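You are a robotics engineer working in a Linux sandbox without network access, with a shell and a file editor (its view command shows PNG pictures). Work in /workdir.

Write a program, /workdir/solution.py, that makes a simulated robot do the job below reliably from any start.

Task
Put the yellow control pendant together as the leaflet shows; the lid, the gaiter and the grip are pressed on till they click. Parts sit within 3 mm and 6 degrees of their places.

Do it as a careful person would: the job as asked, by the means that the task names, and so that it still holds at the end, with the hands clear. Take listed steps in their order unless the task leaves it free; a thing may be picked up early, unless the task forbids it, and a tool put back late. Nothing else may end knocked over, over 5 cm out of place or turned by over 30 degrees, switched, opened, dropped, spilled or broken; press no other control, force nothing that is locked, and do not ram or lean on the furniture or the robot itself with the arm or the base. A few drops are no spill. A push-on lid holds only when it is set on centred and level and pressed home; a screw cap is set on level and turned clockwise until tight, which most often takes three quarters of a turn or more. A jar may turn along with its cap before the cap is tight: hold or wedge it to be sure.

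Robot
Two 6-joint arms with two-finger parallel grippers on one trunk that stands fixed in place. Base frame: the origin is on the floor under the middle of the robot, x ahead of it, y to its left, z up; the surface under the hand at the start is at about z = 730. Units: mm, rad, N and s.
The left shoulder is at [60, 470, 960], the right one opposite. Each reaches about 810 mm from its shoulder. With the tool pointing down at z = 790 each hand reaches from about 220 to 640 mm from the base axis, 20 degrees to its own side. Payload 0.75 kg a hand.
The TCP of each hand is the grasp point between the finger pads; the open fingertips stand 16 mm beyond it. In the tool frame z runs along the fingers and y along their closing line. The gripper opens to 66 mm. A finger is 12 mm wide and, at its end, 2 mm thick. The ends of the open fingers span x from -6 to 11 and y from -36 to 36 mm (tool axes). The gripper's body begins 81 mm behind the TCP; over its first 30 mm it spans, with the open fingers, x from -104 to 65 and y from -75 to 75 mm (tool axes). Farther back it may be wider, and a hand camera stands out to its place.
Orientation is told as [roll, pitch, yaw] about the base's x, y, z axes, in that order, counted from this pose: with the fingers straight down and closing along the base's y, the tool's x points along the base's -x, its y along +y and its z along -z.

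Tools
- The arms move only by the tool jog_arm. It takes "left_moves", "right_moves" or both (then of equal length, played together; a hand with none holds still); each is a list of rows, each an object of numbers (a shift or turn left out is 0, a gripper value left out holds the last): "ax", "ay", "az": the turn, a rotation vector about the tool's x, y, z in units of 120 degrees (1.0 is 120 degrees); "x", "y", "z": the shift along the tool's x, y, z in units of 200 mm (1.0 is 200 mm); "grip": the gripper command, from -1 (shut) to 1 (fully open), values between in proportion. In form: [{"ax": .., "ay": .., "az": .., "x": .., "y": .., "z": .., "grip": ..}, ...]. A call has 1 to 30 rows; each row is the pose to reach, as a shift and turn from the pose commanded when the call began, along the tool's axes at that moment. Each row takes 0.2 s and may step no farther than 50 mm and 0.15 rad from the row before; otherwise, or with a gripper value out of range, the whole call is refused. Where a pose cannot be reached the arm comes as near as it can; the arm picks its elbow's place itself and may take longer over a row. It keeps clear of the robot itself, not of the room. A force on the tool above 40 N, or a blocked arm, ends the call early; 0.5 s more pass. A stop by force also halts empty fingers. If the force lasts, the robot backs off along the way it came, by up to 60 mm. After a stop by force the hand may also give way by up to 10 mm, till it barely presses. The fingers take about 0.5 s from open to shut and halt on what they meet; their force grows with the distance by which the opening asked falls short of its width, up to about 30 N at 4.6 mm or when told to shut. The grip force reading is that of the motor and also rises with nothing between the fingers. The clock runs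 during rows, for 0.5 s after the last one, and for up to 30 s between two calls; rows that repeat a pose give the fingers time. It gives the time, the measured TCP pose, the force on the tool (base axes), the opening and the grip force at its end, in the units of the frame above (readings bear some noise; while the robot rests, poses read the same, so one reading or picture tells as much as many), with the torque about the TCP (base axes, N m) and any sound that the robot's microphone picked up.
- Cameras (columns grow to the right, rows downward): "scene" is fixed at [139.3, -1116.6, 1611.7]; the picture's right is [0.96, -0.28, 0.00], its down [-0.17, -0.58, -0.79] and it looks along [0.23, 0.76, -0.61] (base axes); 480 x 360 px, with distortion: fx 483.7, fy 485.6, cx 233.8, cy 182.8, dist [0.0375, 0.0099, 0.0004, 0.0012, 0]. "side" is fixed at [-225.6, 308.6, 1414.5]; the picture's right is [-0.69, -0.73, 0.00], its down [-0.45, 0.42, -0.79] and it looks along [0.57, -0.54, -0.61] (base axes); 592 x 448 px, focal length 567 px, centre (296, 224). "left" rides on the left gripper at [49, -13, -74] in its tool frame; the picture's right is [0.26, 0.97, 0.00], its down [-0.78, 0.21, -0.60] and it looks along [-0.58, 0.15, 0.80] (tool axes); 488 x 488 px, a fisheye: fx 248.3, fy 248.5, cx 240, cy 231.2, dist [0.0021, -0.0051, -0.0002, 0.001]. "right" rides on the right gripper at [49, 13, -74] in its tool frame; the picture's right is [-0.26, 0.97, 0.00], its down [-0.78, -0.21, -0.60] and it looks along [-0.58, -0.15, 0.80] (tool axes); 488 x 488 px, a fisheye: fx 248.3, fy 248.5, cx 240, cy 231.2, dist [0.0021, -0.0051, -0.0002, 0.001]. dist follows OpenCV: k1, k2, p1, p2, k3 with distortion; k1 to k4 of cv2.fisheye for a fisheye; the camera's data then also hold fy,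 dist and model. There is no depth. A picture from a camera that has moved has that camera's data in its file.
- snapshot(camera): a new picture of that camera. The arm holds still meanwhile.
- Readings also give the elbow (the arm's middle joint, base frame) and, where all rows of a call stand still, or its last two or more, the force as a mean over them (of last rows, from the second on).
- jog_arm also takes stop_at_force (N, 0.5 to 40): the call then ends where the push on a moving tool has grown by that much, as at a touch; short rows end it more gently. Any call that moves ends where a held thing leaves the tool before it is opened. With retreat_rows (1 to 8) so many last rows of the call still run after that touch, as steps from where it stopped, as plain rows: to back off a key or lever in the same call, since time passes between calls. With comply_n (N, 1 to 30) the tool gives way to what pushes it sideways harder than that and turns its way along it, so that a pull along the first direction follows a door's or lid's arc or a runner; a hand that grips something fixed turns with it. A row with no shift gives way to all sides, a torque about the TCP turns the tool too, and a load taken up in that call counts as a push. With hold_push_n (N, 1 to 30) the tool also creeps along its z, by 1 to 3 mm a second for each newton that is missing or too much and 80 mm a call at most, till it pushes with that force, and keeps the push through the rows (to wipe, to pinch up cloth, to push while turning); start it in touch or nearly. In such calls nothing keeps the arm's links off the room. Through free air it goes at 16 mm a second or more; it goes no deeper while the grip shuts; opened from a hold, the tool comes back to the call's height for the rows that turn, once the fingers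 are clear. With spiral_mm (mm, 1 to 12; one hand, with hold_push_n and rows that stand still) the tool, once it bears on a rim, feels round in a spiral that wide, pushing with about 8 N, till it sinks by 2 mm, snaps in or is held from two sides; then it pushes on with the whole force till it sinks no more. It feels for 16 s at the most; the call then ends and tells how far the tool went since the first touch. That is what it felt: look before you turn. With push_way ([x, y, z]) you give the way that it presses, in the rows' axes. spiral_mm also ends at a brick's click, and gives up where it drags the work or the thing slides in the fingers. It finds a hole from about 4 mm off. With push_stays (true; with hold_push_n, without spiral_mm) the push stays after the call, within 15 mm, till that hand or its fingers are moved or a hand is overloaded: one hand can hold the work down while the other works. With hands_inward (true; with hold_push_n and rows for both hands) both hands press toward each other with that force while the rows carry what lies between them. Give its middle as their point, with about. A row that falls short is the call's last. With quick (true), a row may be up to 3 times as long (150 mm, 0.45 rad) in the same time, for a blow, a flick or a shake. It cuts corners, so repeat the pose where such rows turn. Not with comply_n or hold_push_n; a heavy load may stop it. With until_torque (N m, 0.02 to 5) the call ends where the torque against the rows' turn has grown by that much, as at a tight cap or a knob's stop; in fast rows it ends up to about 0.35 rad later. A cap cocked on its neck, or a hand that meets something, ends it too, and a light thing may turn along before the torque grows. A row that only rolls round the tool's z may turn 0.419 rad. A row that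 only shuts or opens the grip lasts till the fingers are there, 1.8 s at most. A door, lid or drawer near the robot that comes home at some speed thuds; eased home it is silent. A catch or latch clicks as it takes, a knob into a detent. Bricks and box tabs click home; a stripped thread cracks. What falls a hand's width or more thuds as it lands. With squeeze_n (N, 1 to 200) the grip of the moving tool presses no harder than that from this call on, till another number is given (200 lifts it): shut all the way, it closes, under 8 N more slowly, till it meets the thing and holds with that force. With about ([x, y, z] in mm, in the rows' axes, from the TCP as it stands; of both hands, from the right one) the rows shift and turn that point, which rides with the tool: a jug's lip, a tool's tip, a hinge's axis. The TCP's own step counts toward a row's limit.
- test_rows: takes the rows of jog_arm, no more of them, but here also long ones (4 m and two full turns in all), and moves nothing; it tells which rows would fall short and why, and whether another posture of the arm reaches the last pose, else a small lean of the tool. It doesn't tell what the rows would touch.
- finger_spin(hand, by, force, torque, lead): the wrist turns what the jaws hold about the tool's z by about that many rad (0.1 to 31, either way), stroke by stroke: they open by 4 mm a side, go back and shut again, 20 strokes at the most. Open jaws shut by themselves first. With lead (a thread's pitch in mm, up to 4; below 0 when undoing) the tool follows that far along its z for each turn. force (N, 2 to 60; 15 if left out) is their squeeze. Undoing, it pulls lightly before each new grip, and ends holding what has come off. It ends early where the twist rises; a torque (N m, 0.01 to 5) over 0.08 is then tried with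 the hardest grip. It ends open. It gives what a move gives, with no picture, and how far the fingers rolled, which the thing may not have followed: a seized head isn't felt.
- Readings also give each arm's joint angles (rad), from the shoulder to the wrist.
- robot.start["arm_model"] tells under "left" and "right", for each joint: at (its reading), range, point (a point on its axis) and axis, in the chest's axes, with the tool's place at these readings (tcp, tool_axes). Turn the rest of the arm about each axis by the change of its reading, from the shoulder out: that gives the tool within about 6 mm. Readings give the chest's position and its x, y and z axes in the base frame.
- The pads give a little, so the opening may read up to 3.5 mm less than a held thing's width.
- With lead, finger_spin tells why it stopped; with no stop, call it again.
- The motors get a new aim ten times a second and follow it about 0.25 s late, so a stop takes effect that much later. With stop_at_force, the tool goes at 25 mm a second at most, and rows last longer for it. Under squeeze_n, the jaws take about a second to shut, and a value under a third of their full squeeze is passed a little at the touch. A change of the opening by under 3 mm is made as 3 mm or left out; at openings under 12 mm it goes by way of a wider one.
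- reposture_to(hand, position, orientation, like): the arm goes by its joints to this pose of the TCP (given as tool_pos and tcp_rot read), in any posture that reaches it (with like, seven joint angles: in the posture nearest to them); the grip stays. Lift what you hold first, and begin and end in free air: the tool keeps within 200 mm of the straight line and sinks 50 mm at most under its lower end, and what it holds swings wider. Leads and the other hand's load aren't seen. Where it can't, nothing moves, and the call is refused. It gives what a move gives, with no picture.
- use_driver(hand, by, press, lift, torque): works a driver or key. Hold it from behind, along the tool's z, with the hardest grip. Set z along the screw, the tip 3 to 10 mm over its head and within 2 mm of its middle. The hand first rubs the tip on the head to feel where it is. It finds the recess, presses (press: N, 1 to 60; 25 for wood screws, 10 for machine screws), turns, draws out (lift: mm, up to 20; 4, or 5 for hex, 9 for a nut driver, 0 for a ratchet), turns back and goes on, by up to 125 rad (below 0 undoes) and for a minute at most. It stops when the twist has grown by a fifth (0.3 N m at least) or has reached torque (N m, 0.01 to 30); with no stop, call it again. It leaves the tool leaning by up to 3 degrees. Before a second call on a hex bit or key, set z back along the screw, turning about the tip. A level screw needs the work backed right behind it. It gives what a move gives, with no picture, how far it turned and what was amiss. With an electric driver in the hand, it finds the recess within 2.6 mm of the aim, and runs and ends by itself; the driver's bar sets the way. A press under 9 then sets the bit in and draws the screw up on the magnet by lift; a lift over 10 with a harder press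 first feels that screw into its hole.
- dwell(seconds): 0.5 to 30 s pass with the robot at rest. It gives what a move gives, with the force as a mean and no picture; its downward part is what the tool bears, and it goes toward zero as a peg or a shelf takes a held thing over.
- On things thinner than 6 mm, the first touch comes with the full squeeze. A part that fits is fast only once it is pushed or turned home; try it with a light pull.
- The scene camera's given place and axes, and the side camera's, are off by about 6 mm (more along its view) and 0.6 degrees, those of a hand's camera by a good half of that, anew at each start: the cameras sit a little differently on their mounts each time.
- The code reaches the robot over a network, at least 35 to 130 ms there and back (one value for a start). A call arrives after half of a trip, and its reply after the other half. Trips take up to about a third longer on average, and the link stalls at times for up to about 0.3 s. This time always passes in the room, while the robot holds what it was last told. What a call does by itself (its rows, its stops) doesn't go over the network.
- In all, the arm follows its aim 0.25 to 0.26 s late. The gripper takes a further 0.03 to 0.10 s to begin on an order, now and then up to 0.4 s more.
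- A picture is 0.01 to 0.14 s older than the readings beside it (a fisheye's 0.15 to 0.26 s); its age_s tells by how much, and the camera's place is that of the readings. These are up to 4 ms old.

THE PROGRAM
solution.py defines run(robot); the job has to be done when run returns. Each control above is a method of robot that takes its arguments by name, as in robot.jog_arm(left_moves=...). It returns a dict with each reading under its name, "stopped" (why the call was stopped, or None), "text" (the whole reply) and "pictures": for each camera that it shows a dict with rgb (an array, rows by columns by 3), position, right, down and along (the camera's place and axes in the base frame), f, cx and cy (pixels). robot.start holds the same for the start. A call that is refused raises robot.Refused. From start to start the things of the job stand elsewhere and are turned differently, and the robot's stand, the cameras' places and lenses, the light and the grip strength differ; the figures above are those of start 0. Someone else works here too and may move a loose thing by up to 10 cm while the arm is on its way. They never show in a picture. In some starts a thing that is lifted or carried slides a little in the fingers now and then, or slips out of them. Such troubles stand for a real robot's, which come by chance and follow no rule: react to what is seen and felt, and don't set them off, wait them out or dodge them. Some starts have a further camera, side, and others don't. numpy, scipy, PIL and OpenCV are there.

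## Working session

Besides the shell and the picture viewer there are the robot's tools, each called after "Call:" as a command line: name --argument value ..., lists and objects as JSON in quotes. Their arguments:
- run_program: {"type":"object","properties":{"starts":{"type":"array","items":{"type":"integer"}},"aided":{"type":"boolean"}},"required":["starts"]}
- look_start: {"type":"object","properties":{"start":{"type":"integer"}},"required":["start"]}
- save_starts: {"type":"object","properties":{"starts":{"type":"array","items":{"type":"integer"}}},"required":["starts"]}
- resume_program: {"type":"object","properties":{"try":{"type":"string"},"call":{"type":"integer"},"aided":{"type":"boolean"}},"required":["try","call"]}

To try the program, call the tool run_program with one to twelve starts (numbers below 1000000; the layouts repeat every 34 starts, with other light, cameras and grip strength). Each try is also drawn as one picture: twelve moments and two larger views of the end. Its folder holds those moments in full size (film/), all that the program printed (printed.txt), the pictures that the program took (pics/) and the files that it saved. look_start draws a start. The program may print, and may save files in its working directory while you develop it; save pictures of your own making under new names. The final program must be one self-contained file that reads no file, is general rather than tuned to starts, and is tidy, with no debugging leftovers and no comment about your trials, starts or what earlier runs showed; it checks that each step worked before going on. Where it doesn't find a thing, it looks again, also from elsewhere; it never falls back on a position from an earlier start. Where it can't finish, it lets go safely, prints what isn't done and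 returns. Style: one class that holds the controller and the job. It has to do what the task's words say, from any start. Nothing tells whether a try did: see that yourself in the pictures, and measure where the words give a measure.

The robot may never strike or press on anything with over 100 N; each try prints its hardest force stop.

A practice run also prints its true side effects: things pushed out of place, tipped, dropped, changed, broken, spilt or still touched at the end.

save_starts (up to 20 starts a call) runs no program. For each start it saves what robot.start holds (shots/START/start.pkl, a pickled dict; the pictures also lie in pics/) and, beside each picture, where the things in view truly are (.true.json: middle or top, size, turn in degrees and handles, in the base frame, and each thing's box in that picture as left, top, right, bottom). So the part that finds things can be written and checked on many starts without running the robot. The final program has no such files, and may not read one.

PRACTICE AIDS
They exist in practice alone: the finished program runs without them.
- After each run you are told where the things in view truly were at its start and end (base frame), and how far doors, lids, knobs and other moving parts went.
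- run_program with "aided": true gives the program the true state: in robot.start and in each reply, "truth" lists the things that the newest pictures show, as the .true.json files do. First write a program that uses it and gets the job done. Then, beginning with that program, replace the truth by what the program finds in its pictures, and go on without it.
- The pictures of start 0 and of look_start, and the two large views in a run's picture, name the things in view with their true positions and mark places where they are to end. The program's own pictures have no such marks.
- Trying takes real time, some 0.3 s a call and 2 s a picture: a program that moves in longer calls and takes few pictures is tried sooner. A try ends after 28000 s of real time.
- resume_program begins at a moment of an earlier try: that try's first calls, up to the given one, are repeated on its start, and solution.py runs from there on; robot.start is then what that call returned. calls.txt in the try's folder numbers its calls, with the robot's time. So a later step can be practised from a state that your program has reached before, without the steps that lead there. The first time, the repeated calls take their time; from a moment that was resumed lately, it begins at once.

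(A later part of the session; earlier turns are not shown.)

```bash
cd /workdir && cat src/f_ctl.py
```

```text
# ---------------------------------------------------------------- the controller and the job

ROW_UNITS = np.repeat([200.0, np.radians(120)], 3)
STIFFNESS = np.array([250e3, 280e3, 220e3, 75e3, 75e3, 75e3])
PARKS = {"left": (330, 300, 950), "right": (330, -330, 950)}
RELAY = (300, -30)
DETOUR = 1.0
# An upward force above this tells that the hand bears on something.
BEARING = 3.2
# How widely a part that catches is rubbed about, try by try.
RUBS = (1.8, 2.5, 3.5, 4.5, 5, 6, 6, 6)
SIGHT = unit([-0.25, 0, 0.97])
# Places to look at, in a first and a second sweep of the table.
SWEEPS = ([(540, 130), (320, 110), (290, -120), (540, -120), (540, -420), (290, -400)],
          [(430, 230), (620, 40), (250, 20), (420, -30), (620, -270), (420, -520), (230, -260), (420, -270)])
# Views of the case that tell an arm's errors: the distance, the hand's lean, the side that it leans to, and its roll.
CASE_VIEWS = {"right": [(260, 0, 0, -0.7), (220, 0, 0, 0.8), (200, 0.5, 0, 0), (200, 0.45, 1.5, -1.5), (200, 0.45, -1.5, 1.5),
                        (200, 0.3, 3.1, -2.3)],
              "left": [(330, 0.5, 0, 0), (330, 0.6, 0, 1.2), (330, 0.6, 0, -1.2)]}
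SEAT_VIEWS = [(170, 0.45, 1.5, -1.2), (170, 0.45, -1.5, 1.2), (170, 0.4, 0, 0)]
# How far a pose may be off, in shifts and turns.
UNSURE, SEATED, ASKEW = (15, 15, 15, 0.08, 0.08, 0.08), (1, 1, 1, 0.02, 0.02, 0.02), (6, 6, 5, 0.12, 0.12, 0.1)
HELD, SLID = (1.5, 0.3, 0.7, 0.005, 0.04, 0.015), (5, 0.4, 5, 0.006, 0.25, 0.02)
NEAR, FAR = (8, 5, 3, 1.5), (20, 14, 9, 6, 4, 2.5, 1.5)


class Trouble(Exception):
    """A step did not go as it should."""


class PendantJob:
    """Puts the control pendant together."""

    def __init__(self, robot):
        self.robot, self.reply, self.clicked, self.phase = robot, robot.start, False, 0
        self.left, self.right = Arm("left", robot.start), Arm("right", robot.start)
        self.arms = self.right, self.left
        self.case, self.leaflet, self.table = Thing(CASE), Thing(LEAFLET), None
        self.case_doubted = False
        board, lid = Thing(BOARD, self.case, (0, 0, 28)), Thing(LID, self.case, (0, 0, 41))
        self.parts = [*(Thing(GROMMET, self.case, (x, 0, 26)) for x in (-90, 90)),
                      *(Thing(DAMPER, self.case, (x, 0, 16)) for x in (-POST, POST)),
                      board,
                      Thing(KEYPAD, board, (KEYS, 0, 2)),
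                      Thing(GASKET, self.case, (0, 0, 44)),
                      lid,
                      Thing(GAITER, lid, (STICK, 0, 11)),
                      Thing(COLLAR, lid, (STICK, 0, 14)),
                      Thing(GRIP, board, (STICK, 0, 60))]
        self.things = sorted([self.case, self.leaflet, Thing(REST), *self.parts], key=lambda thing: PLAINEST.index(thing.kind))

    def scene(self, *without):
        """The things on the table whose places are known, as solids and poses."""
        return [(thing.solids, thing.pose) for thing in self.things if thing.pose is not None and thing not in without]

    def surroundings(self, thing):
        """All that may hide a thing: the other things and what the hands hold."""
        return self.scene(thing) + [(arm.load.thing.solids, arm.pose @ arm.load.pose) for arm in self.arms if arm.load]

    # ------------------------------------------------------------ moving

    def jog(self, arm, aims, grip=None, **options):
        """Send the arm through some commanded poses, in steps that fit a row; tells whether it got through them."""
        aims = [between for last, aim in zip([arm.forward(arm.aim), *aims], aims) for between in stages(last, aim, 48, 0.143)]
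        for first in range(0, len(aims), 30):
            origin, rows = arm.forward(arm.aim), []
            for aim in aims[first:first + 30]:
                change = (gap(origin, aim) / ROW_UNITS).round(7)
                rows.append(dict(zip(("x", "y", "z", "ax", "ay", "az"), change.tolist())))
                if grip is not None:
                    rows[-1]["grip"] = float(np.clip(2 * grip / OPEN - 1, -1, 1))
            self.reply = self.robot.jog_arm(**{arm.side + "_moves": rows}, **options)
            stopped = self.reply["stopped"]
            arm.read(self.reply)
            arm.aim = arm.reading if stopped else arm.solve(aim)
            self.clicked |= any(sound in self.reply["text"] for sound in ("snap", "click"))
            if arm.load and (arm.opening < 2 or "left the tool" in (stopped or "")):
                thing, arm.load = arm.load.thing, None
                thing.lost_at = arm.pose[:3, 3]
                self.note('SLIP', thing.kind.name, arm.pose[:3, 3])
                raise Trouble(f"the {thing.kind.name} slipped out of the fingers")
            if stopped:
                return False
        return True

    def steer(self, arm, aims, **options):
        """Move the joints' aims through some values, in steps that fit a row."""
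        poses, last = [], arm.aim
        for aim in aims:
            probes = [arm.forward(q) for q in np.linspace(last, aim, 7)]
            steps = [gap(a, b) for a, b in zip(probes, probes[1:])]
            count = int(6 * max(max(norm(s[:3]) / 42, norm(s[3:]) / 0.125) for s in steps)) + 1
            poses += [arm.forward(q) for q in np.linspace(last, aim, count + 1)[1:]]
            last = aim
        return self.jog(arm, poses + poses[-1:], **options)

    def follow(self, arm, path, **options):
        """Move through some joint angles in free air, making up for the joints' sag and play."""
        rest, play = arm.reading + arm.sag(arm.reading), arm.play(arm.reading)
        arm.aim = np.clip(arm.aim, rest - 1.4 * play, rest + 1.4 * play)
        slack, last, aims = (arm.aim - rest) / play, arm.angles, []
        for q in path:
            slack = np.where(np.abs(q - last) > 0.002, np.sign(q - last), slack)
            aims.append(q - arm.error(q) + arm.sag(q) + slack * arm.play(q))
            last = q
        return self.steer(arm, aims, **options)

    def glide(self, arm, target, **options):
        """Go along a straight line to a near pose."""
        return self.follow(arm, [arm.nearest(pose) for pose in stages(arm.pose, target, 12, 0.1)], **options)

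    def shifted_aim(self, arm, shift):
        """The commanded pose, not turned, that shifts the tool by so much in base axes."""
        origin, place = arm.forward(arm.aim), arm.pose[:3, 3]
        effects = [arm.forward(arm.angles + arm.solve(shifted(origin, 0.1 * e)) - arm.aim)[:3, 3] - place for e in np.eye(3)]
        return shifted(origin, np.linalg.solve(np.transpose(effects), 0.1 * np.asarray(shift, float)))

    def slide(self, arm, shift, pace=8.0, **options):
        """Go on by a shift without turning; the joints keep their play if it continues the last move."""
        origin, goal = arm.forward(arm.aim), self.shifted_aim(arm, shift)
        shares = np.linspace(0, 1, int(norm(shift) / pace) + 2)[1:]
        return self.jog(arm, [shifted(origin, (goal - origin)[:3, 3] * s) for s in [*shares, 1]], **options)

    def swing(self, arm, aim, **options):
        """Come to a commanded pose from above and from one side, so that the play is always taken up alike."""
        q = arm.solve(aim)
        back = (2 * arm.play(q) + [0.004, 0.008, 0.006, 0, 0, 0]) * [-1, -1, -arm.elbow_way, 0, 0, 0]

        def away(shares):
            return shifted(aim, arm.wrist(q + back * [*shares, 0, 0, 0]) - arm.wrist(q))

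        shares = [(0, 1, 0), (1, 1, 1), (1, 1, 1), (0.3, 1, 0.3), (0, 1, 0), (0, 0.5, 0), (0, 0.15, 0), (0, 0, 0), (0, 0, 0)]
        return self.jog(arm, [away(s) for s in shares], **options)

    def settle(self, arm, target, near=0.4, square=0.009, **options):
        """Bring the tool to a pose in free air, ready to go straight down from it."""
        q = arm.solve(target)
        arm.elbow_way = 1 if arm.wrist(q)[2] - 8 > arm.shoulder[2] else -1
        aim = q - arm.error(q) + arm.sag(q) + arm.play(q) * [1, 1, arm.elbow_way, 0, -1, 0]
        self.follow(arm, [arm.solve(shifted(target, 6 * UP))], **options)
        self.swing(arm, arm.forward(aim))
        for _ in range(6):
            miss = gap(arm.pose, target)
            if norm(miss[:3]) < near and norm(miss[3:]) < square:
                break
            self.correct(arm, target, square)

    def correct(self, arm, target, square=0.009):
        """One step toward a near pose; a small turn is left out, since turning unsettles the wrist."""
        if norm(gap(arm.pose, target)[3:]) > square:
            return self.swing(arm, arm.forward(arm.aim + arm.solve(target) - arm.angles))
        return self.swing(arm, self.shifted_aim(arm, (target - arm.pose)[:3, 3]))

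    def wiggle(self, arm, origin, size):
        """Rub the tool's tip to and fro in all directions round a commanded pose, and twist it a little."""
        aims = []
        for row in range(1, 28):
            self.phase += 1
            shift = size * np.sin(row * np.pi / 3) * about_z(0.125 * self.phase)[:, 0]
            aims.append(arm.rocked(origin, shift, 0.004 * size * np.sin(0.73 * self.phase) * (row < 27)))
        return self.jog(arm, aims + [origin])

    def stand_room(self, arm, pose, opening):
        """How far the hand would keep from the robot's own stand, which the arm judges by its readings."""
        q, points = arm.solve(pose), np.vstack([HAND_POINTS, finger_points(round(opening))])
        points = np.vstack([apply(pose, points), apply(arm.forward(q - arm.error(q) + arm.sag(q)), points)])
        return np.maximum(points[:, 0] - STAND_FRONT, points[:, 2] - STAND_TOP).min()

    def room_at(self, arm, pose, scene):
        """How far the hand and its load would be from the things at a pose."""
        points = [HAND_POINTS, finger_points(round(arm.opening))]
        if arm.load:
            points.append(apply(arm.load.pose, arm.load.thing.kind.points))
        return min(clearance(apply(pose, np.vstack(points)), scene), self.stand_room(arm, pose, arm.opening) + 14)

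    def travel(self, arm, target, **options):
        """Go up, across and down to a pose, high enough to clear all things; a load is kept low."""
        start, scene = arm.pose, self.scene()

        def leg(pose, height, inward):
            rise = height - pose[2, 3]
            return [arm.nearest(shifted(pose, UP * rise * s), inward * s ** 3) for s in np.linspace(0, 1, int(rise / 25) + 2)]

        ways, lowest = [], max(start[2, 3], target[2, 3], TABLE_HEIGHT + (0 if arm.load else 120))
        for rise, inward in ((0, 0), (20, 0), (45, 0), (70, 0), (100, 0), (45, 60), (100, 70), (130, 140), (200, 200)):
            up, down = leg(start, lowest + rise, inward), leg(target, lowest + rise, inward)[::-1]
            across = np.linspace(up[-1], down[0], int(np.abs(up[-1] - down[0]) @ [600, 600, 300, 200, 200, 100] / 25) + 2)
            ways.append((min(self.room_at(arm, arm.forward(q), scene) for q in across), [*up[1:], *down]))
            if ways[-1][0] > 20:
                break
        room, path = best_of(ways)
        self.note('travel', arm.side, target[:3, 3], len(ways), room)
        if not self.follow(arm, path, **options):
            raise Trouble(f"the {arm.side} arm was stopped on its way")
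        if differ(arm.pose, arm.forward(path[-1]), 12, 0.08):
            self.note('SHORT', gap(arm.pose, arm.forward(path[-1])), path[-1])
            self.follow(arm, path[-1:])
            if differ(arm.pose, arm.forward(path[-1]), 12, 0.08):
                raise Trouble(f"the {arm.side} arm fell short")

    def park(self, arm):
        if norm(arm.pose[:3, 3] - PARKS[arm.side]) > 30:
            self.travel(arm, frame(PARKS[arm.side], TOOL_DOWN), grip=OPEN)

    def make_way(self, arm):
        self.park(self.left if arm is self.right else self.right)

    def press(self, arm, forces):
        """Push straight down with each of some forces in turn, till it clicks, and ease off."""
        rest, lead = arm.aim, arm.rates(arm.angles).T @ -UP / STIFFNESS
        start = arm.pose
        for force in forces:
            done = self.steer(arm, np.linspace(arm.aim, rest + force * lead, 5)[1:])
            self.note('press', force, (arm.pose - start)[:3, 3], gap(start, arm.pose)[3:] * 1e3, arm.force, arm.opening)
            if not done:
                return
            if self.clicked:
                break
        self.steer(arm, np.linspace(arm.aim, rest, 4)[1:])
        self.note('eased', (arm.pose - start)[:3, 3], arm.force)

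    def grip(self, arm, opening, **options):
        return self.jog(arm, [arm.forward(arm.aim)] * 3, grip=opening, **options)

    # ------------------------------------------------------------ looking

    def look(self, arm):
        """A picture of a hand's camera, with its true pose and with the fingers marked."""
        picture = Picture(self.robot.snapshot(camera=arm.side)["pictures"][arm.side])
        picture.pose = arm.pose @ arm.mount
        picture.hide(fingers(round(arm.opening)), arm.pose)
        return picture

    def view(self, arm, point, distance, tilt=0.0, side=0.0, roll=0.0):
        """A picture of a point from about the asked direction, or None if the arm can't get there."""
        outward, scene = about_z(bearing(arm.shoulder, point)), self.scene()
        for extra in sorted(np.arange(-0.3, 0.85, 0.1), key=abs):
            axes = outward @ about_y(-extra) @ about_z(side) @ about_y(-tilt) @ about_z(roll - side) @ TOOL_DOWN
            tool = frame(point - axes @ (arm.mount[:3, 3] + distance * SIGHT), axes)
            if arm.spare(tool) > 5 and arm.room(arm.solve(tool)) > 0.01 and self.room_at(arm, tool, scene) > 19:
                self.make_way(arm)
                self.travel(arm, tool)
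                return self.look(arm)
        return None

    def sweep(self, spots, roll):
        """Pictures of some places on the table, each taken by a free hand, the nearer one if it can."""
        pictures = []
        for x, y in spots:
            point = np.array([x, y, TABLE_HEIGHT])
            for arm in sorted(self.arms, key=lambda arm: norm(point - arm.shoulder)):
                picture = None if arm.load else self.view(arm, point, 290, roll=roll - bearing(arm.shoulder, point) / 2)
                if picture:
                    pictures.append(picture)
                    break
        return pictures

    def refit(self, thing, pictures, pose, spread=None, reaches=NEAR):
        """How well a thing's edges agree with pictures at best, near some pose, and the pose at which they do."""
        prior = information_in(pose, spread or thing.kind.spread, pose[:3, 3])
        pose, agreement, _ = fit_shape(pictures, thing.solids, pose, prior, self.surroundings(thing), reaches)
        return agreement, pose

    def candidates(self, thing, pictures, area, **how):
        """Poses that a thing may have within an area, each with how well its colours and its edges agree."""
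        kind = thing.kind
        turns = LEAFLET_TURNS if kind is LEAFLET else (0, 2 * np.pi / kind.symmetry)
        patterns = [(Pattern(thing.solids, frame(UP * height)), frame(UP * height)) for height in kind.rests]
        for picture in pictures:
            covered = picture.covered(self.surroundings(thing))
            for pattern, stance in patterns:
                for score, place in pattern.match(picture, covered, area, turns):
                    if kind is LEAFLET:
                        yield score, 1.0, place
                        continue
                    place = place if thing.pose is None else kind.turned_like(place, thing.pose)
                    for yaw in (0, np.pi) if kind.symmetry == 1 else (0,):
                        yield score, *self.refit(thing, picture, place @ frame(yaw=yaw) @ stance, **how)

    def find(self, thing, pictures, **how):
        """Look for a thing all over some pictures; tells whether they show it."""
        area = LEAFLET_AREA if thing is self.leaflet else WORK_AREA
        found = self.candidates(thing, pictures, area, **how)
        confidence, pose = best_of((score * agreement, pose) for score, agreement, pose in found)
        self.note('find', thing.kind.name, confidence, None if pose is None else self.versus(thing, pose))
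        if confidence > thing.kind.sure:
            thing.pose = pose
        return confidence > thing.kind.sure

    def locate(self, thing, picture, **how):
        """Find a thing again, where it was or nearby; tells whether the picture shows it."""
        agreement, pose = self.refit(thing, picture, thing.pose, **how)
        first = agreement
        if agreement < 0.72:
            found = self.candidates(thing, [picture], thing.pose[:2, 3] + [[-130], [130]], **how)
            agreement, pose = best_of([(agreement, pose), *((fit - 0.08, other) for score, fit, other in found
                                                           if score * fit > 0.7 * thing.kind.sure)])
        self.note('locate', thing.kind.name, first, agreement, gap(thing.pose, pose) * [1, 1, 1, 1e3, 1e3, 1e3])
        if agreement > 0.3:
            thing.pose = pose
        return agreement > 0.3

    def review(self, picture, *without):
        """Follow up things that a picture should show and does not; tells whether one has moved."""
        moved = False
        for thing in self.things:
            if thing.pose is None or thing in (self.leaflet, *without) or norm(thing.pose[:3, 3] - picture.pose[:3, 3]) > 300:
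                continue
            if picture.shows(picture.project(apply(thing.pose, thing.kind.points))).mean() > 0.7:
                before = thing.pose
                if self.refit(thing, picture, before)[0] < 0.3 and self.locate(thing, picture):
                    moved |= differ(before, thing.pose, 10, 0.3)
        return moved

    def search(self, things, near=None):
        """Look for some things, first at a likely place and then all over the table; gives those still missing."""
        for spots, roll in zip(([] if near is None else [near[:2]], *SWEEPS), (0, 0, 0.9)):
            if things and spots:
                pictures = self.sweep(spots, roll)
                things = [thing for thing in things if not self.find(thing, pictures)]
        return things

    def see_load(self, arm, picture):
        """Fit the pose of a held part, which may have slid in the fingers; tells whether it is known how it sits."""
        load, best, found = arm.load, 0.25, None
        solids, doubt = load.shape(arm.opening), 0.1 if abs(arm.opening - load.seen_at) < 0.8 else 0.0
        for drop, spread, reaches, handicap in ((0, HELD, NEAR[-2:], 0), (0, HELD, NEAR, doubt),
                                                *((drop, SLID, FAR, 0.08 + 1.7 * doubt) for drop in (0, 8, 16, 26, 38))):
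            if best + handicap > 0.9 or drop and best > 0.4:
                break
            guess, prior = shifted(arm.pose @ load.pose, -drop * UP), information_in(load.pose, spread, FINGERTIP)
            pose, agreement, _ = fit_shape(picture, solids, guess, prior, self.scene(), reaches)
            if agreement - handicap > best and not differ(guess, pose, 14, 0.6):
                best, found = agreement - handicap, inverse(arm.pose) @ pose
        self.note('load', best, None if found is None else gap(load.pose, found) * [1, 1, 1, 1e3, 1e3, 1e3], arm.opening)
        if found is not None:
            load.pose, load.seen_at = found, arm.opening
        return found is not None or doubt > 0

    def see_on_work(self, thing, pictures):
        """Fit the pose of a part that lies in its seat or near it; gives how well the pictures agree."""
        kind = thing.kind
        fits = [self.refit(thing, pictures, thing.goal, SEATED)]
        self.note('SEAT', kind.name, len(pictures), fits[0][0], gap(thing.goal, fits[0][1]) * [1, 1, 1, 1e3, 1e3, 1e3], kind.apart(fits[0][1], thing.goal), self.versus(thing))
        perches = [thing.goal @ frame((x, y, kind.entry)) for x, y in ((0, 0), (-6, 0), (6, 0), (0, -6), (0, 6))]
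        for guess in (thing.pose, *perches) if fits[0][0] < 0.75 and len(pictures) > 1 else ():
            agreement, pose = self.refit(thing, pictures, guess, ASKEW, FAR)
            self.note('  perch', agreement, kind.apart(pose, thing.goal)) if agreement > fits[0][0] else 0
            if not differ(guess, pose, 25, 0.7) and clearance(apply(pose, kind.points), self.scene(thing)) > -3:
                fits.append((agreement - 0.12, pose))
        agreement, thing.pose = best_of(fits)
        return agreement

    # ------------------------------------------------------------ getting ready

    def find_fingers(self, arm):
        """Learn the seat of a hand's camera from the outline of its fingers."""
        information = np.diag(MOUNT_SPREAD ** -2.0)
        for opening in (24, OPEN):
            self.grip(arm, opening)
            picture = self.look(arm)
            picture.hidden[:HAND_ROW] = 0
            tool, agreement, information = fit_shape(picture, fingers(round(arm.opening)), arm.pose, information, reaches=FAR)
            arm.mount = inverse(tool) @ picture.pose
            self.note('fingers', arm.side, agreement, arm.mount[:3, 3])
        arm.finger_sighting = inverse(arm.mount), surety(information, [0.3, 0.3, 0.3, 0.005, 0.005, 0.005])

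    def calibrate(self):
        """Fit both arms' offsets, their cameras' seats and the case's pose to all sightings; gives the misfit that is left."""
        def misfits(change):
            case = self.case.pose @ step(change[:6])
            return np.r_[case[2, :2] / 0.001, (case[2, 3] - TABLE_HEIGHT) / 0.5,
                         self.right.misfits(change[6:18], case), self.left.misfits(change[18:], case)]

        scale = np.repeat([1, 0.01, *2 * [0.01, 0.01, 1, 0.01]], 3)
        fit = least_squares(misfits, np.zeros(30), x_scale=scale, ftol=1e-3, max_nfev=20)
        self.case.pose = self.case.pose @ step(fit.x[:6])
        for arm, change in zip(self.arms, np.split(fit.x[6:], 2)):
            arm.offsets, arm.mount = arm.offsets + change[:6], arm.mount @ step(change[6:])
        self.note('calib', np.degrees(self.right.offsets), np.degrees(self.left.offsets), self.case.pose[:3, 3], np.degrees(heading(self.case.pose)), fit.fun.std())
        return fit.fun.std()

    @staticmethod
    def label_evidence(picture, pose):
        """Above zero if a picture shows the label on the case's front wall or a bare back wall; below zero the other way round."""
        evidence = 0.0
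        for sign, turned in zip((1, -1), CASE.turns):
            wall = pose @ turned
            middle, beside = apply(wall, LABEL), apply(wall, LABEL + np.sign(LABEL) * [50, 0, 0])
            facing, pixels = unit(middle - picture.pose[:3, 3]) @ wall[:3, 1], picture.project(np.stack([middle, beside]))
            paler = np.diff(tone(picture.sample(pixels))[..., 2], axis=0)[0]
            evidence += sign * np.mean((paler - 0.3) * picture.shows(pixels).all(0) * (facing - 0.15).clip(0))
        return evidence

    def learn_arms(self):
        """Learn the arms' errors and the case's pose from views of the case; tells whether these agree."""
        for spot in [(430, -170), *SWEEPS[0][::-1]]:
            pictures = self.sweep([spot], 0)
            self.find(self.leaflet, pictures)
            if self.find(self.case, pictures, spread=UNSURE, reaches=FAR):
                break
        else:
            return False
        label = 0.0
        for arm in self.arms:
            for view in CASE_VIEWS[arm.side]:
                picture, expected = self.view(arm, apply(self.case.pose, 30 * UP), *view), self.case.pose
                if picture and self.locate(self.case, picture, spread=UNSURE, reaches=FAR):
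                    seen, _, information = fit_shape(picture, CASE.solids, self.case.pose, UNSURE, reaches=NEAR[2:])
                    arm.sightings.append((arm.reading, inverse(picture.pose) @ seen, surety(information, [0.2] * 3 + [0.0015] * 3)))
                    label += self.label_evidence(picture, seen)
                    self.case.pose = expected
                    if self.calibrate() > 2.6:
                        return False
        self.note('label', label)
        self.case.pose = self.case.pose @ CASE.turns[int(label < 0)]
        return len(self.right.sightings) >= 4 and len(self.left.sightings) >= 2 and abs(label) > 0.02

    def get_ready(self):
        """Learn the robot's own errors, and find all the things."""
        for arm in self.arms[::-1]:
            self.park(arm)
            self.find_fingers(arm)
        mounts = [arm.mount for arm in self.arms]
        for _ in range(4):
            for arm, mount in zip(self.arms, mounts):
                arm.offsets, arm.mount, arm.sightings = np.zeros(6), mount, []
            if self.learn_arms():
                break
        else:
            raise Trouble("the case was not seen clearly")
        self.search([thing for thing in self.things if thing is not self.case])
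        feet = np.vstack([apply(pose, skin(solids, 50)) for solids, pose in self.scene()])
        self.table = np.percentile(feet[feet[:, 2] < TABLE_HEIGHT + 14, :2], (0, 100), 0)
```

```bash
cd /workdir && cat src/g_plan.py src/h_job.py
```

```text
    # ------------------------------------------------------------ planning

    def pose_cost(self, arm, tool, opening, above, scene):
        """How awkward it is to work at a pose and to come down to it; infinite where that can't be done."""
        top = shifted(tool, above * UP)
        spare = min(arm.spare(tool), arm.spare(top))
        room = min(arm.room(arm.solve(tool)), arm.room(arm.solve(top))) if spare > 0 else -1
        if room < 0:
            return np.inf
        tips, hand = apply(tool, finger_points(round(opening))), apply(tool, HAND_POINTS)
        tip_room = clearance(tips, scene, 6)
        hand_room = min(clearance(hand, scene, 25), hand[:, 2].min() - TABLE_HEIGHT)
        stand_room = self.stand_room(arm, tool, opening)
        if tip_room < 0.3 or hand_room < 9 or stand_room < 5:
            return np.inf
        return (max(0, 1 - stand_room / 20) ** 2 + max(0, 1 - spare / 30) ** 2 + max(0, 1 - room / 0.3) ** 2
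                + (1 - tip_room / 6) ** 2 * 1.5 + (1 - hand_room / 25) ** 2)

    def ways(self, arm, kind, pose, holds, scene, above, margins):
        """For each hold that the arm can have on a part at a pose: its cost, the part's turn and the fingers' margin."""
        found = {}
        for hold in holds:
            width = hold.grasp.width
            cost, k, margin = min((self.pose_cost(arm, pose @ turn @ hold.pose, width + 2 * margin, above, scene) - margin / 25, k, margin)
                                  for k, turn in enumerate(kind.turns) for margin in {min(m, (OPEN - width) / 2) for m in margins})
            if cost < np.inf:
                found[hold] = cost, kind.turns[k], margin
        return found

    def free_spots(self, thing, scene):
        """Poses in which a part can stand on the table, clear of other things; the handiest come first."""
        kind, (low, high) = thing.kind, self.table
        cells, eye = grid(low - 4, high + 4, 2), UP * 1e4
        depth = cast(scene, eye, unit(lifted(cells, TABLE_HEIGHT) - eye).reshape(-1, 3))[0].reshape(cells.shape[:2])
        room = 2 * ndimage.distance_transform_edt(np.isinf(depth)) * np.all((cells >= low) & (cells <= high), -1)
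        places, found = grid(low, high, 12).reshape(-1, 2), []
        for yaw in np.arange(0, 2 * np.pi / kind.symmetry - 0.01, np.pi / 12):
            index = ((places[:, None] + (kind.points @ about_z(yaw).T)[:, :2] - cells[0, 0]) / 2).round()
            least = ndimage.map_coordinates(room.T, np.moveaxis(index, -1, 0), order=0).min(1)
            costs = np.linalg.norm(places - RELAY, axis=1) / 400 + (1 - least / 25).clip(0) ** 2
            found += [(cost, frame([*place, TABLE_HEIGHT], yaw=yaw)) for cost, place in zip(costs[least > 7], places[least > 7])]
        given = []
        for _, spot in sorted(found, key=lambda pair: pair[0]):
            mark = np.r_[spot[:2, 3], 70 * spot[:2, 0]]
            if not given or np.linalg.norm(given - mark, axis=1).min() > 26:
                given.append(mark)
                yield spot

    def plan(self, thing):
        """The next move of a part: to its seat if an arm can do that well, or else to a better spot on the table."""
        kind, scene = thing.kind, self.scene(thing)

        def picks(arm, pose, holds):
            return self.ways(arm, kind, pose, holds, scene, 25, (3, 8))

        def moves(arm, first, last, spot=None):
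            return [Plan(hold.cost + first[hold][0] + last[hold][0], arm, hold, first[hold][2], first[hold][1], last[hold][1], spot)
                    for hold in first if hold in last]

        def best(plans):
            return min(plans, key=lambda plan: plan.cost, default=None)

        starts = {arm: picks(arm, thing.pose, thing.holds) for arm in self.arms}
        seats = self.ways(self.right, kind, shifted(thing.goal, kind.drop * UP),
                          [hold for hold in thing.holds if hold.grasp.seats], scene, min(kind.hover + 8, 65), (1.5,))
        if not seats:
            raise Trouble(f"the seat of the {kind.name} is out of reach")
        ideal = min(hold.cost + way[0] for hold, way in seats.items())
        plans = moves(self.right, starts[self.right], seats)
        for tried, spot in enumerate(self.free_spots(thing, scene) if any(starts.values()) else ()):
            if plans and best(plans).cost < ideal + DETOUR + tried / 40:
                break
            firsts = [plan for arm in self.arms
                      for plan in moves(arm, starts[arm], self.ways(arm, kind, spot, starts[arm], scene, 25, (3,)), spot)]
            if firsts:
                first, onward = best(firsts), [plan.cost for plan in moves(self.right, picks(self.right, spot, seats), seats)]
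                if first.arm is self.left and min(onward, default=9) > ideal + 2:
                    onward += [ideal + DETOUR + 1 + hold.cost + way[0] for hold, way in picks(self.right, spot, thing.holds).items()]
                if onward:
                    cramped = max(0, 1 - clearance(apply(spot, kind.points), scene) / 16) ** 2
                    first.cost += min(onward) + DETOUR + 2 * cramped
                    plans.append(first)
        if not plans:
            raise Trouble(f"the {kind.name} is out of reach")
        return best(plans)

    # ------------------------------------------------------------ handling parts

    def reach_for(self, thing):
        """Bring a hand over a part and see it from close by; gives the plan that holds good then."""
        kind = thing.kind
        for _ in range(5):
            if thing.pose is None and self.search([thing], thing.lost_at):
                break
            plan, planned = self.plan(thing), thing.pose
            arm, grasp = plan.arm, plan.hold.grasp
            self.note('PLAN', kind.name, arm.side, plan.cost, grasp, np.degrees(lean(plan.hold.pose @ frame(axes=TOOL_DOWN))), None if plan.spot is None else plan.spot[:2, 3])
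            self.make_way(arm)
            self.travel(arm, shifted(planned @ plan.first_turn @ plan.hold.pose, (kind.height - grasp.point[2] + 25) * UP), grip=OPEN)
            picture = self.look(arm)
            if not self.locate(thing, picture):
                if self.search([thing], planned[:3, 3]):
                    break
            elif not self.review(picture, thing) and not differ(planned, thing.pose, 12, 0.25):
                return plan
        raise Trouble(f"the {kind.name} was not found")

    def take(self, thing, plan):
        """Pick a part up; the fingertips feel for the table under the gasket and for the gaiter's shoulder."""
        arm, kind, grasp = plan.arm, thing.kind, plan.hold.grasp
        pose = thing.pose @ plan.first_turn

        def tool(height):
            return shifted(pose @ plan.hold.pose, height * UP)

        approach = min(kind.height - grasp.point[2], 14) + 3
        depth = 2.0 if kind is GAITER or apply(pose, grasp.point)[2] < TABLE_HEIGHT + 2.5 and kind is GASKET else 0.4
        self.glide(arm, tool(approach + 6), grip=grasp.width + 2 * plan.margin)
        self.settle(arm, tool(approach), near=1.2, square=0.02)
        if kind is GAITER:
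            self.slide(arm, (tool(3) - arm.pose)[:3, 3] * UP)
            self.grip(arm, grasp.width + 2)
        free = arm.force[2]
        for _ in range(2):
            self.slide(arm, (tool(-depth) - arm.pose)[:3, 3] * UP)
            short, touching = (arm.pose - tool(-depth))[2, 3], arm.force[2] > free + 2.2
            self.note('at grasp', (arm.pose - tool(0))[:3, 3], arm.force)
            if touching or short < 0.9:
                break
        if touching:
            self.slide(arm, max(short, 0.5) * UP)
        if short > depth + 3 or not self.grip(arm, 0, squeeze_n=kind.squeeze) or not 0.35 * grasp.width < arm.opening < grasp.width + 2:
            self.note('BAD GRASP', arm.opening)
            thing.distrust(plan.hold)
            self.grip(arm, grasp.width + 2 * plan.margin + 3)
            self.glide(arm, tool(kind.height + 15))
            raise Trouble(f"the fingers got no good hold of the {kind.name}")
        self.note('closed', arm.opening, self.reply[arm.side + '_grasp_force'], (arm.pose - tool(0))[:3, 3], arm.force)
        nominal = inverse(plan.hold.pose)
        off = apply(inverse(arm.pose) @ pose, grasp.point) - apply(nominal, grasp.point)
        arm.load, thing.pose = Load(thing, shifted(nominal, off * [1, 0, 1]), grasp.width, plan.last_turn), None
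        self.follow(arm, [arm.nearest(tool(height)) for height in ((2, 4) if self.threaded(arm) else (3, 12, 30))])
        if not self.see_load(arm, self.look(arm)):
            thing.distrust(plan.hold)
            raise Trouble(f"the {kind.name} does not sit well in the fingers")

    def let_go(self, arm, rise):
        """Open a little and go straight up."""
        load, arm.load = arm.load, None
        load.thing.pose = arm.pose @ load.pose
        self.grip(arm, min(OPEN, max(load.width, arm.opening) + 7))
        self.glide(arm, shifted(arm.pose, rise * UP))

    def set_aside(self, arm, spot):
        """Stand the held part on the table."""
        thing = arm.load.thing

        def tool(height):
            return shifted(spot, height * UP) @ inverse(arm.load.pose)

        self.travel(arm, tool(25))
        picture = self.look(arm)
        self.see_load(arm, picture)
        if self.review(picture) and clearance(apply(spot, thing.kind.points), self.scene()) < 8:
            raise Trouble(f"the place for the {thing.kind.name} is taken")
        self.settle(arm, tool(8), near=2, square=0.02)
        self.slide(arm, (tool(-1.5) - arm.pose)[:3, 3] * UP)
        self.note('aside', (arm.pose - tool(0))[:3, 3], arm.force)
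        self.let_go(arm, thing.kind.height + 15)
        thing.pose = frame([*thing.pose[:2, 3], TABLE_HEIGHT], yaw=heading(thing.pose))

    def put_down(self, arm):
        """Get rid of a held part safely, at the best free spot."""
        load, scene = arm.load, self.scene()
        if self.threaded(arm):
            return self.let_go(arm, load.thing.kind.arrival)
        poses = [spot @ turned for spot in islice(self.free_spots(load.thing, scene), 80) for turned in load.thing.kind.turns]
        ease, pose = best_of((-self.pose_cost(arm, pose @ inverse(load.pose), load.width + 6, 25, scene), pose) for pose in poses)
        if pose is not None and ease > -np.inf:
            return self.set_aside(arm, pose)
        self.slide(arm, (TABLE_HEIGHT - apply(arm.pose @ load.pose, load.thing.kind.points)[:, 2].min()) * UP, stop_at_force=15)
        return self.let_go(arm, load.thing.kind.height + 15)

    @staticmethod
    def over_seat(arm, height):
        """The tool's pose that holds its part at some height above the seat."""
        return shifted(arm.load.thing.goal @ arm.load.turn, height * UP) @ inverse(arm.load.pose)

    @staticmethod
    def miss(arm):
        """How far the held part is from its seat."""
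        return (arm.pose @ arm.load.pose - arm.load.thing.goal)[:3, 3]

    def threaded(self, arm):
        """Whether the hand holds the gasket by its sides round the stick; lifted off again, it would buckle and fall."""
        return arm.load.thing.kind is GASKET and arm.load.width > 50 and np.all(np.abs(self.miss(arm)) < (25, 25, 60))

    def see_work(self, arm):
        """See how the held part and the case stand to each other now."""
        picture, before, load = self.look(arm), self.case.pose, arm.load
        seen = self.see_load(arm, picture)
        if not self.locate(self.case, picture) or differ(before, self.case.pose, 8, 0.08):
            self.case_doubted = True
            raise Trouble("the case is not where it was")
        if not seen or arm.opening < 0.6 * load.width and load.thing.kind is not GASKET:
            raise Trouble(f"the {load.thing.kind.name} has slid too far in the fingers")

    def line_up(self, arm):
        """Bring the held part exactly over its seat."""
        hover = arm.load.thing.kind.hover
        self.glide(arm, self.over_seat(arm, hover + 6))
        self.settle(arm, self.over_seat(arm, hover), near=1.5)
        self.see_work(arm)
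        for _ in range(6):
            error = gap(arm.pose, self.over_seat(arm, hover))
            if norm(self.miss(arm)[:2]) < 0.5 and norm(error[3:]) < 0.012:
                break
            self.correct(arm, arm.pose @ step(0.8 * error))
        self.note('lined up', self.miss(arm), gap(arm.pose, self.over_seat(arm, 0))[3:] * 1e3)

    def trimmed(self, arm, aim):
        """A commanded pose in which the wrist makes up for what the held part is off its seat sideways, unless that is resisted."""
        off, kind = self.miss(arm) * [1, 1, 0], arm.load.thing.kind
        twist = turn_vector(self.over_seat(arm, 0) @ inverse(arm.pose))[2] * (kind.symmetry != ROUND)
        if self.miss(arm)[2] < min(kind.entry - 3, 20) or arm.force @ unit(off) > min(4, kind.squeeze / 2):
            return aim
        return arm.rocked(aim, -unit(off) * min(0.9 * norm(off), 2) * (norm(off) > 0.3), twist * (abs(twist) > 0.003))

    def feel_down(self, arm):
        """Go down in small steps, and rub the part to and fro where it catches; tells whether it got to its seat."""
        kind, held, rubs, waits = arm.load.thing.kind, arm.load.pose, 0, 0
        for _ in range(90):
            height = self.miss(arm)[2]
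            if height < kind.drop - 0.5:
                return True
            if arm.force[2] < BEARING + 0.7 + 0.2 * rubs:
                stride = 0.7 if arm.force[2] > BEARING else 3.0 if 7 < height < kind.entry - 6 else 1.1
                if height > kind.entry - 0.5 and norm(self.miss(arm)[:2]) > 0.5 and waits < 8:
                    stride, waits = 0, waits + 1
                if not self.jog(arm, [self.trimmed(arm, self.shifted_aim(arm, -stride * UP))] * 2):
                    break
                self.note('step', stride, self.miss(arm), arm.force, arm.opening, turn_vector(self.over_seat(arm, 0) @ inverse(arm.pose)) * 1e3)
                if height - self.miss(arm)[2] > 0.5 * stride or arm.force[2] < BEARING:
                    continue
            if self.miss(arm)[2] < kind.drop + (4 if kind.clicks else 1.0 + 0.12 * rubs):
                return True
            if rubs:
                self.see_load(arm, self.look(arm))
            if rubs == len(RUBS) or differ(held, arm.load.pose, 4, 0.12):
                break
            if not self.wiggle(arm, self.trimmed(arm, arm.forward(arm.aim)), min(RUBS[rubs], kind.squeeze * 0.6)):
                break
            rubs += 1
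            self.note('wiggle', rubs, self.miss(arm), arm.force, arm.opening)
        return False

    def lower(self, arm):
        """Ease the held part into its seat and, if it is one that clicks, press it home; tells whether that worked."""
        kind, self.clicked = arm.load.thing.kind, False
        for height in (40, kind.entry + 8, kind.entry + 2):
            if self.miss(arm)[2] > height + 1.5:
                self.slide(arm, height * UP - self.miss(arm) * [0.6, 0.6, 1])
                self.note('down', height, self.miss(arm), arm.force, arm.opening)
            if kind is GASKET and height == kind.entry + 8:
                self.see_work(arm)
        if not self.feel_down(arm):
            return False
        if kind.clicks and not self.clicked:
            self.grip(arm, 0, squeeze_n=200)
            self.press(arm, (12, 20, 26, 31, 36, 41))
        self.see_load(arm, self.look(arm))
        self.note('end', self.miss(arm))
        return self.clicked if kind.clicks else self.miss(arm)[2] < kind.drop + 4

    def insert(self, thing, plan):
        """Bring the held part to its seat and let go of it there."""
        arm, kind = plan.arm, thing.kind
        if self.threaded(arm):
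            arm.load.turn = inverse(thing.goal) @ kind.turned_like(thing.goal, arm.pose @ arm.load.pose)
            self.glide(arm, self.over_seat(arm, kind.entry + 3))
        else:
            across = self.case.pose[:3, 1] * np.sign(self.case.pose[:3, 1] @ (arm.shoulder - self.case.pose[:3, 3]))
            self.travel(arm, shifted(self.over_seat(arm, kind.arrival), across * (70 if kind is LID else 0)))
            self.see_work(arm)
            if kind is LID:
                self.glide(arm, self.over_seat(arm, kind.arrival))
        for _ in range(3):
            if differ(arm.load.pose, inverse(plan.hold.pose), 4, 0.1):
                if self.pose_cost(arm, self.over_seat(arm, kind.drop + 1), arm.load.width + 1, 15, self.scene()) == np.inf:
                    raise Trouble(f"the {kind.name} has slid too far in the fingers")
            if not self.threaded(arm):
                self.line_up(arm)
            if self.lower(arm) or self.threaded(arm):
                return self.let_go(arm, kind.arrival + 10)
        thing.distrust(plan.hold)
        raise Trouble(f"the {kind.name} does not go into its seat")

    def check_seat(self, arm, thing):
        """See that a part has stayed in its seat, from more sides if in doubt, and from then on count it as a piece of the case."""
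        kind, pictures, agreement = thing.kind, [], 0.0
        self.grip(arm, OPEN)
        for view in (None, *SEAT_VIEWS):
            picture, before = self.view(arm, thing.goal[:3, 3], *view) if view else self.look(arm), self.case.pose
            if picture and self.locate(self.case, picture):
                for earlier in pictures:
                    earlier.pose = self.case.pose @ inverse(before) @ earlier.pose
                pictures.append(picture)
                if len(pictures) != 2:
                    agreement = self.see_on_work(thing, pictures)
                if len(pictures) == 3 or agreement > 0.7 and kind is not GASKET and kind.apart(thing.pose, thing.goal) < 2:
                    break
        if agreement < 0.25:
            thing.pose, thing.lost_at = None, thing.goal[:3, 3]
            raise Trouble(f"the {kind.name} is not seen in its seat")
        if kind.apart(thing.pose, thing.goal) > kind.tolerance and not (kind.clicks and self.clicked):
            raise Trouble(f"the {kind.name} lies askew")
        if kind is BOARD:
            thing.seat = thing.seat @ step(gap(thing.goal, thing.pose).clip(-0.9, 0.9) * [1, 1, 0, 0, 0, 1])
        self.case.solids += [Moved(solid, inverse(self.case.pose) @ thing.goal) for solid in thing.solids]
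        self.things.remove(thing)

    def fit(self, thing):
        """Take a part to its seat, by way of a better spot on the table if need be."""
        troubles = []
        for _ in range(9):
            try:
                for arm in self.arms:
                    if arm.load:
                        self.put_down(arm)
                if self.case_doubted and self.search([self.case], self.case.pose[:3, 3]):
                    raise Trouble("the case was not found")
                self.case_doubted = False
                plan = self.reach_for(thing)
                self.take(thing, plan)
                if plan.spot is None:
                    self.insert(thing, plan)
                    return self.check_seat(plan.arm, thing)
                self.set_aside(plan.arm, plan.spot @ plan.last_turn)
            except Trouble as trouble:
                self.note('TROUBLE', trouble, self.versus(thing))
                troubles.append(str(trouble))
                if troubles.count(str(trouble)) > (1 if "found" in str(trouble) else 3):
                    break
        raise Trouble(", ".join(dict.fromkeys(troubles)) or f"the {thing.kind.name} could not be brought to its seat")

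    def withdraw(self):
        """Leave the hands empty and clear of the work."""
        for arm in self.arms:
            for action in (self.put_down, self.park):
                try:
                    if arm.load or action == self.park:
                        action(arm)
                except Trouble as trouble:
                    print(f"While withdrawing: {trouble}.")

    def run(self):
        try:
            self.get_ready()
            for part in self.parts:
                self.fit(part)
            print("The pendant is put together.")
        except Trouble as trouble:
            print(f"Stopped: {trouble}. Not fitted:", ", ".join(part.kind.name for part in self.parts if part in self.things))
        self.withdraw()
```

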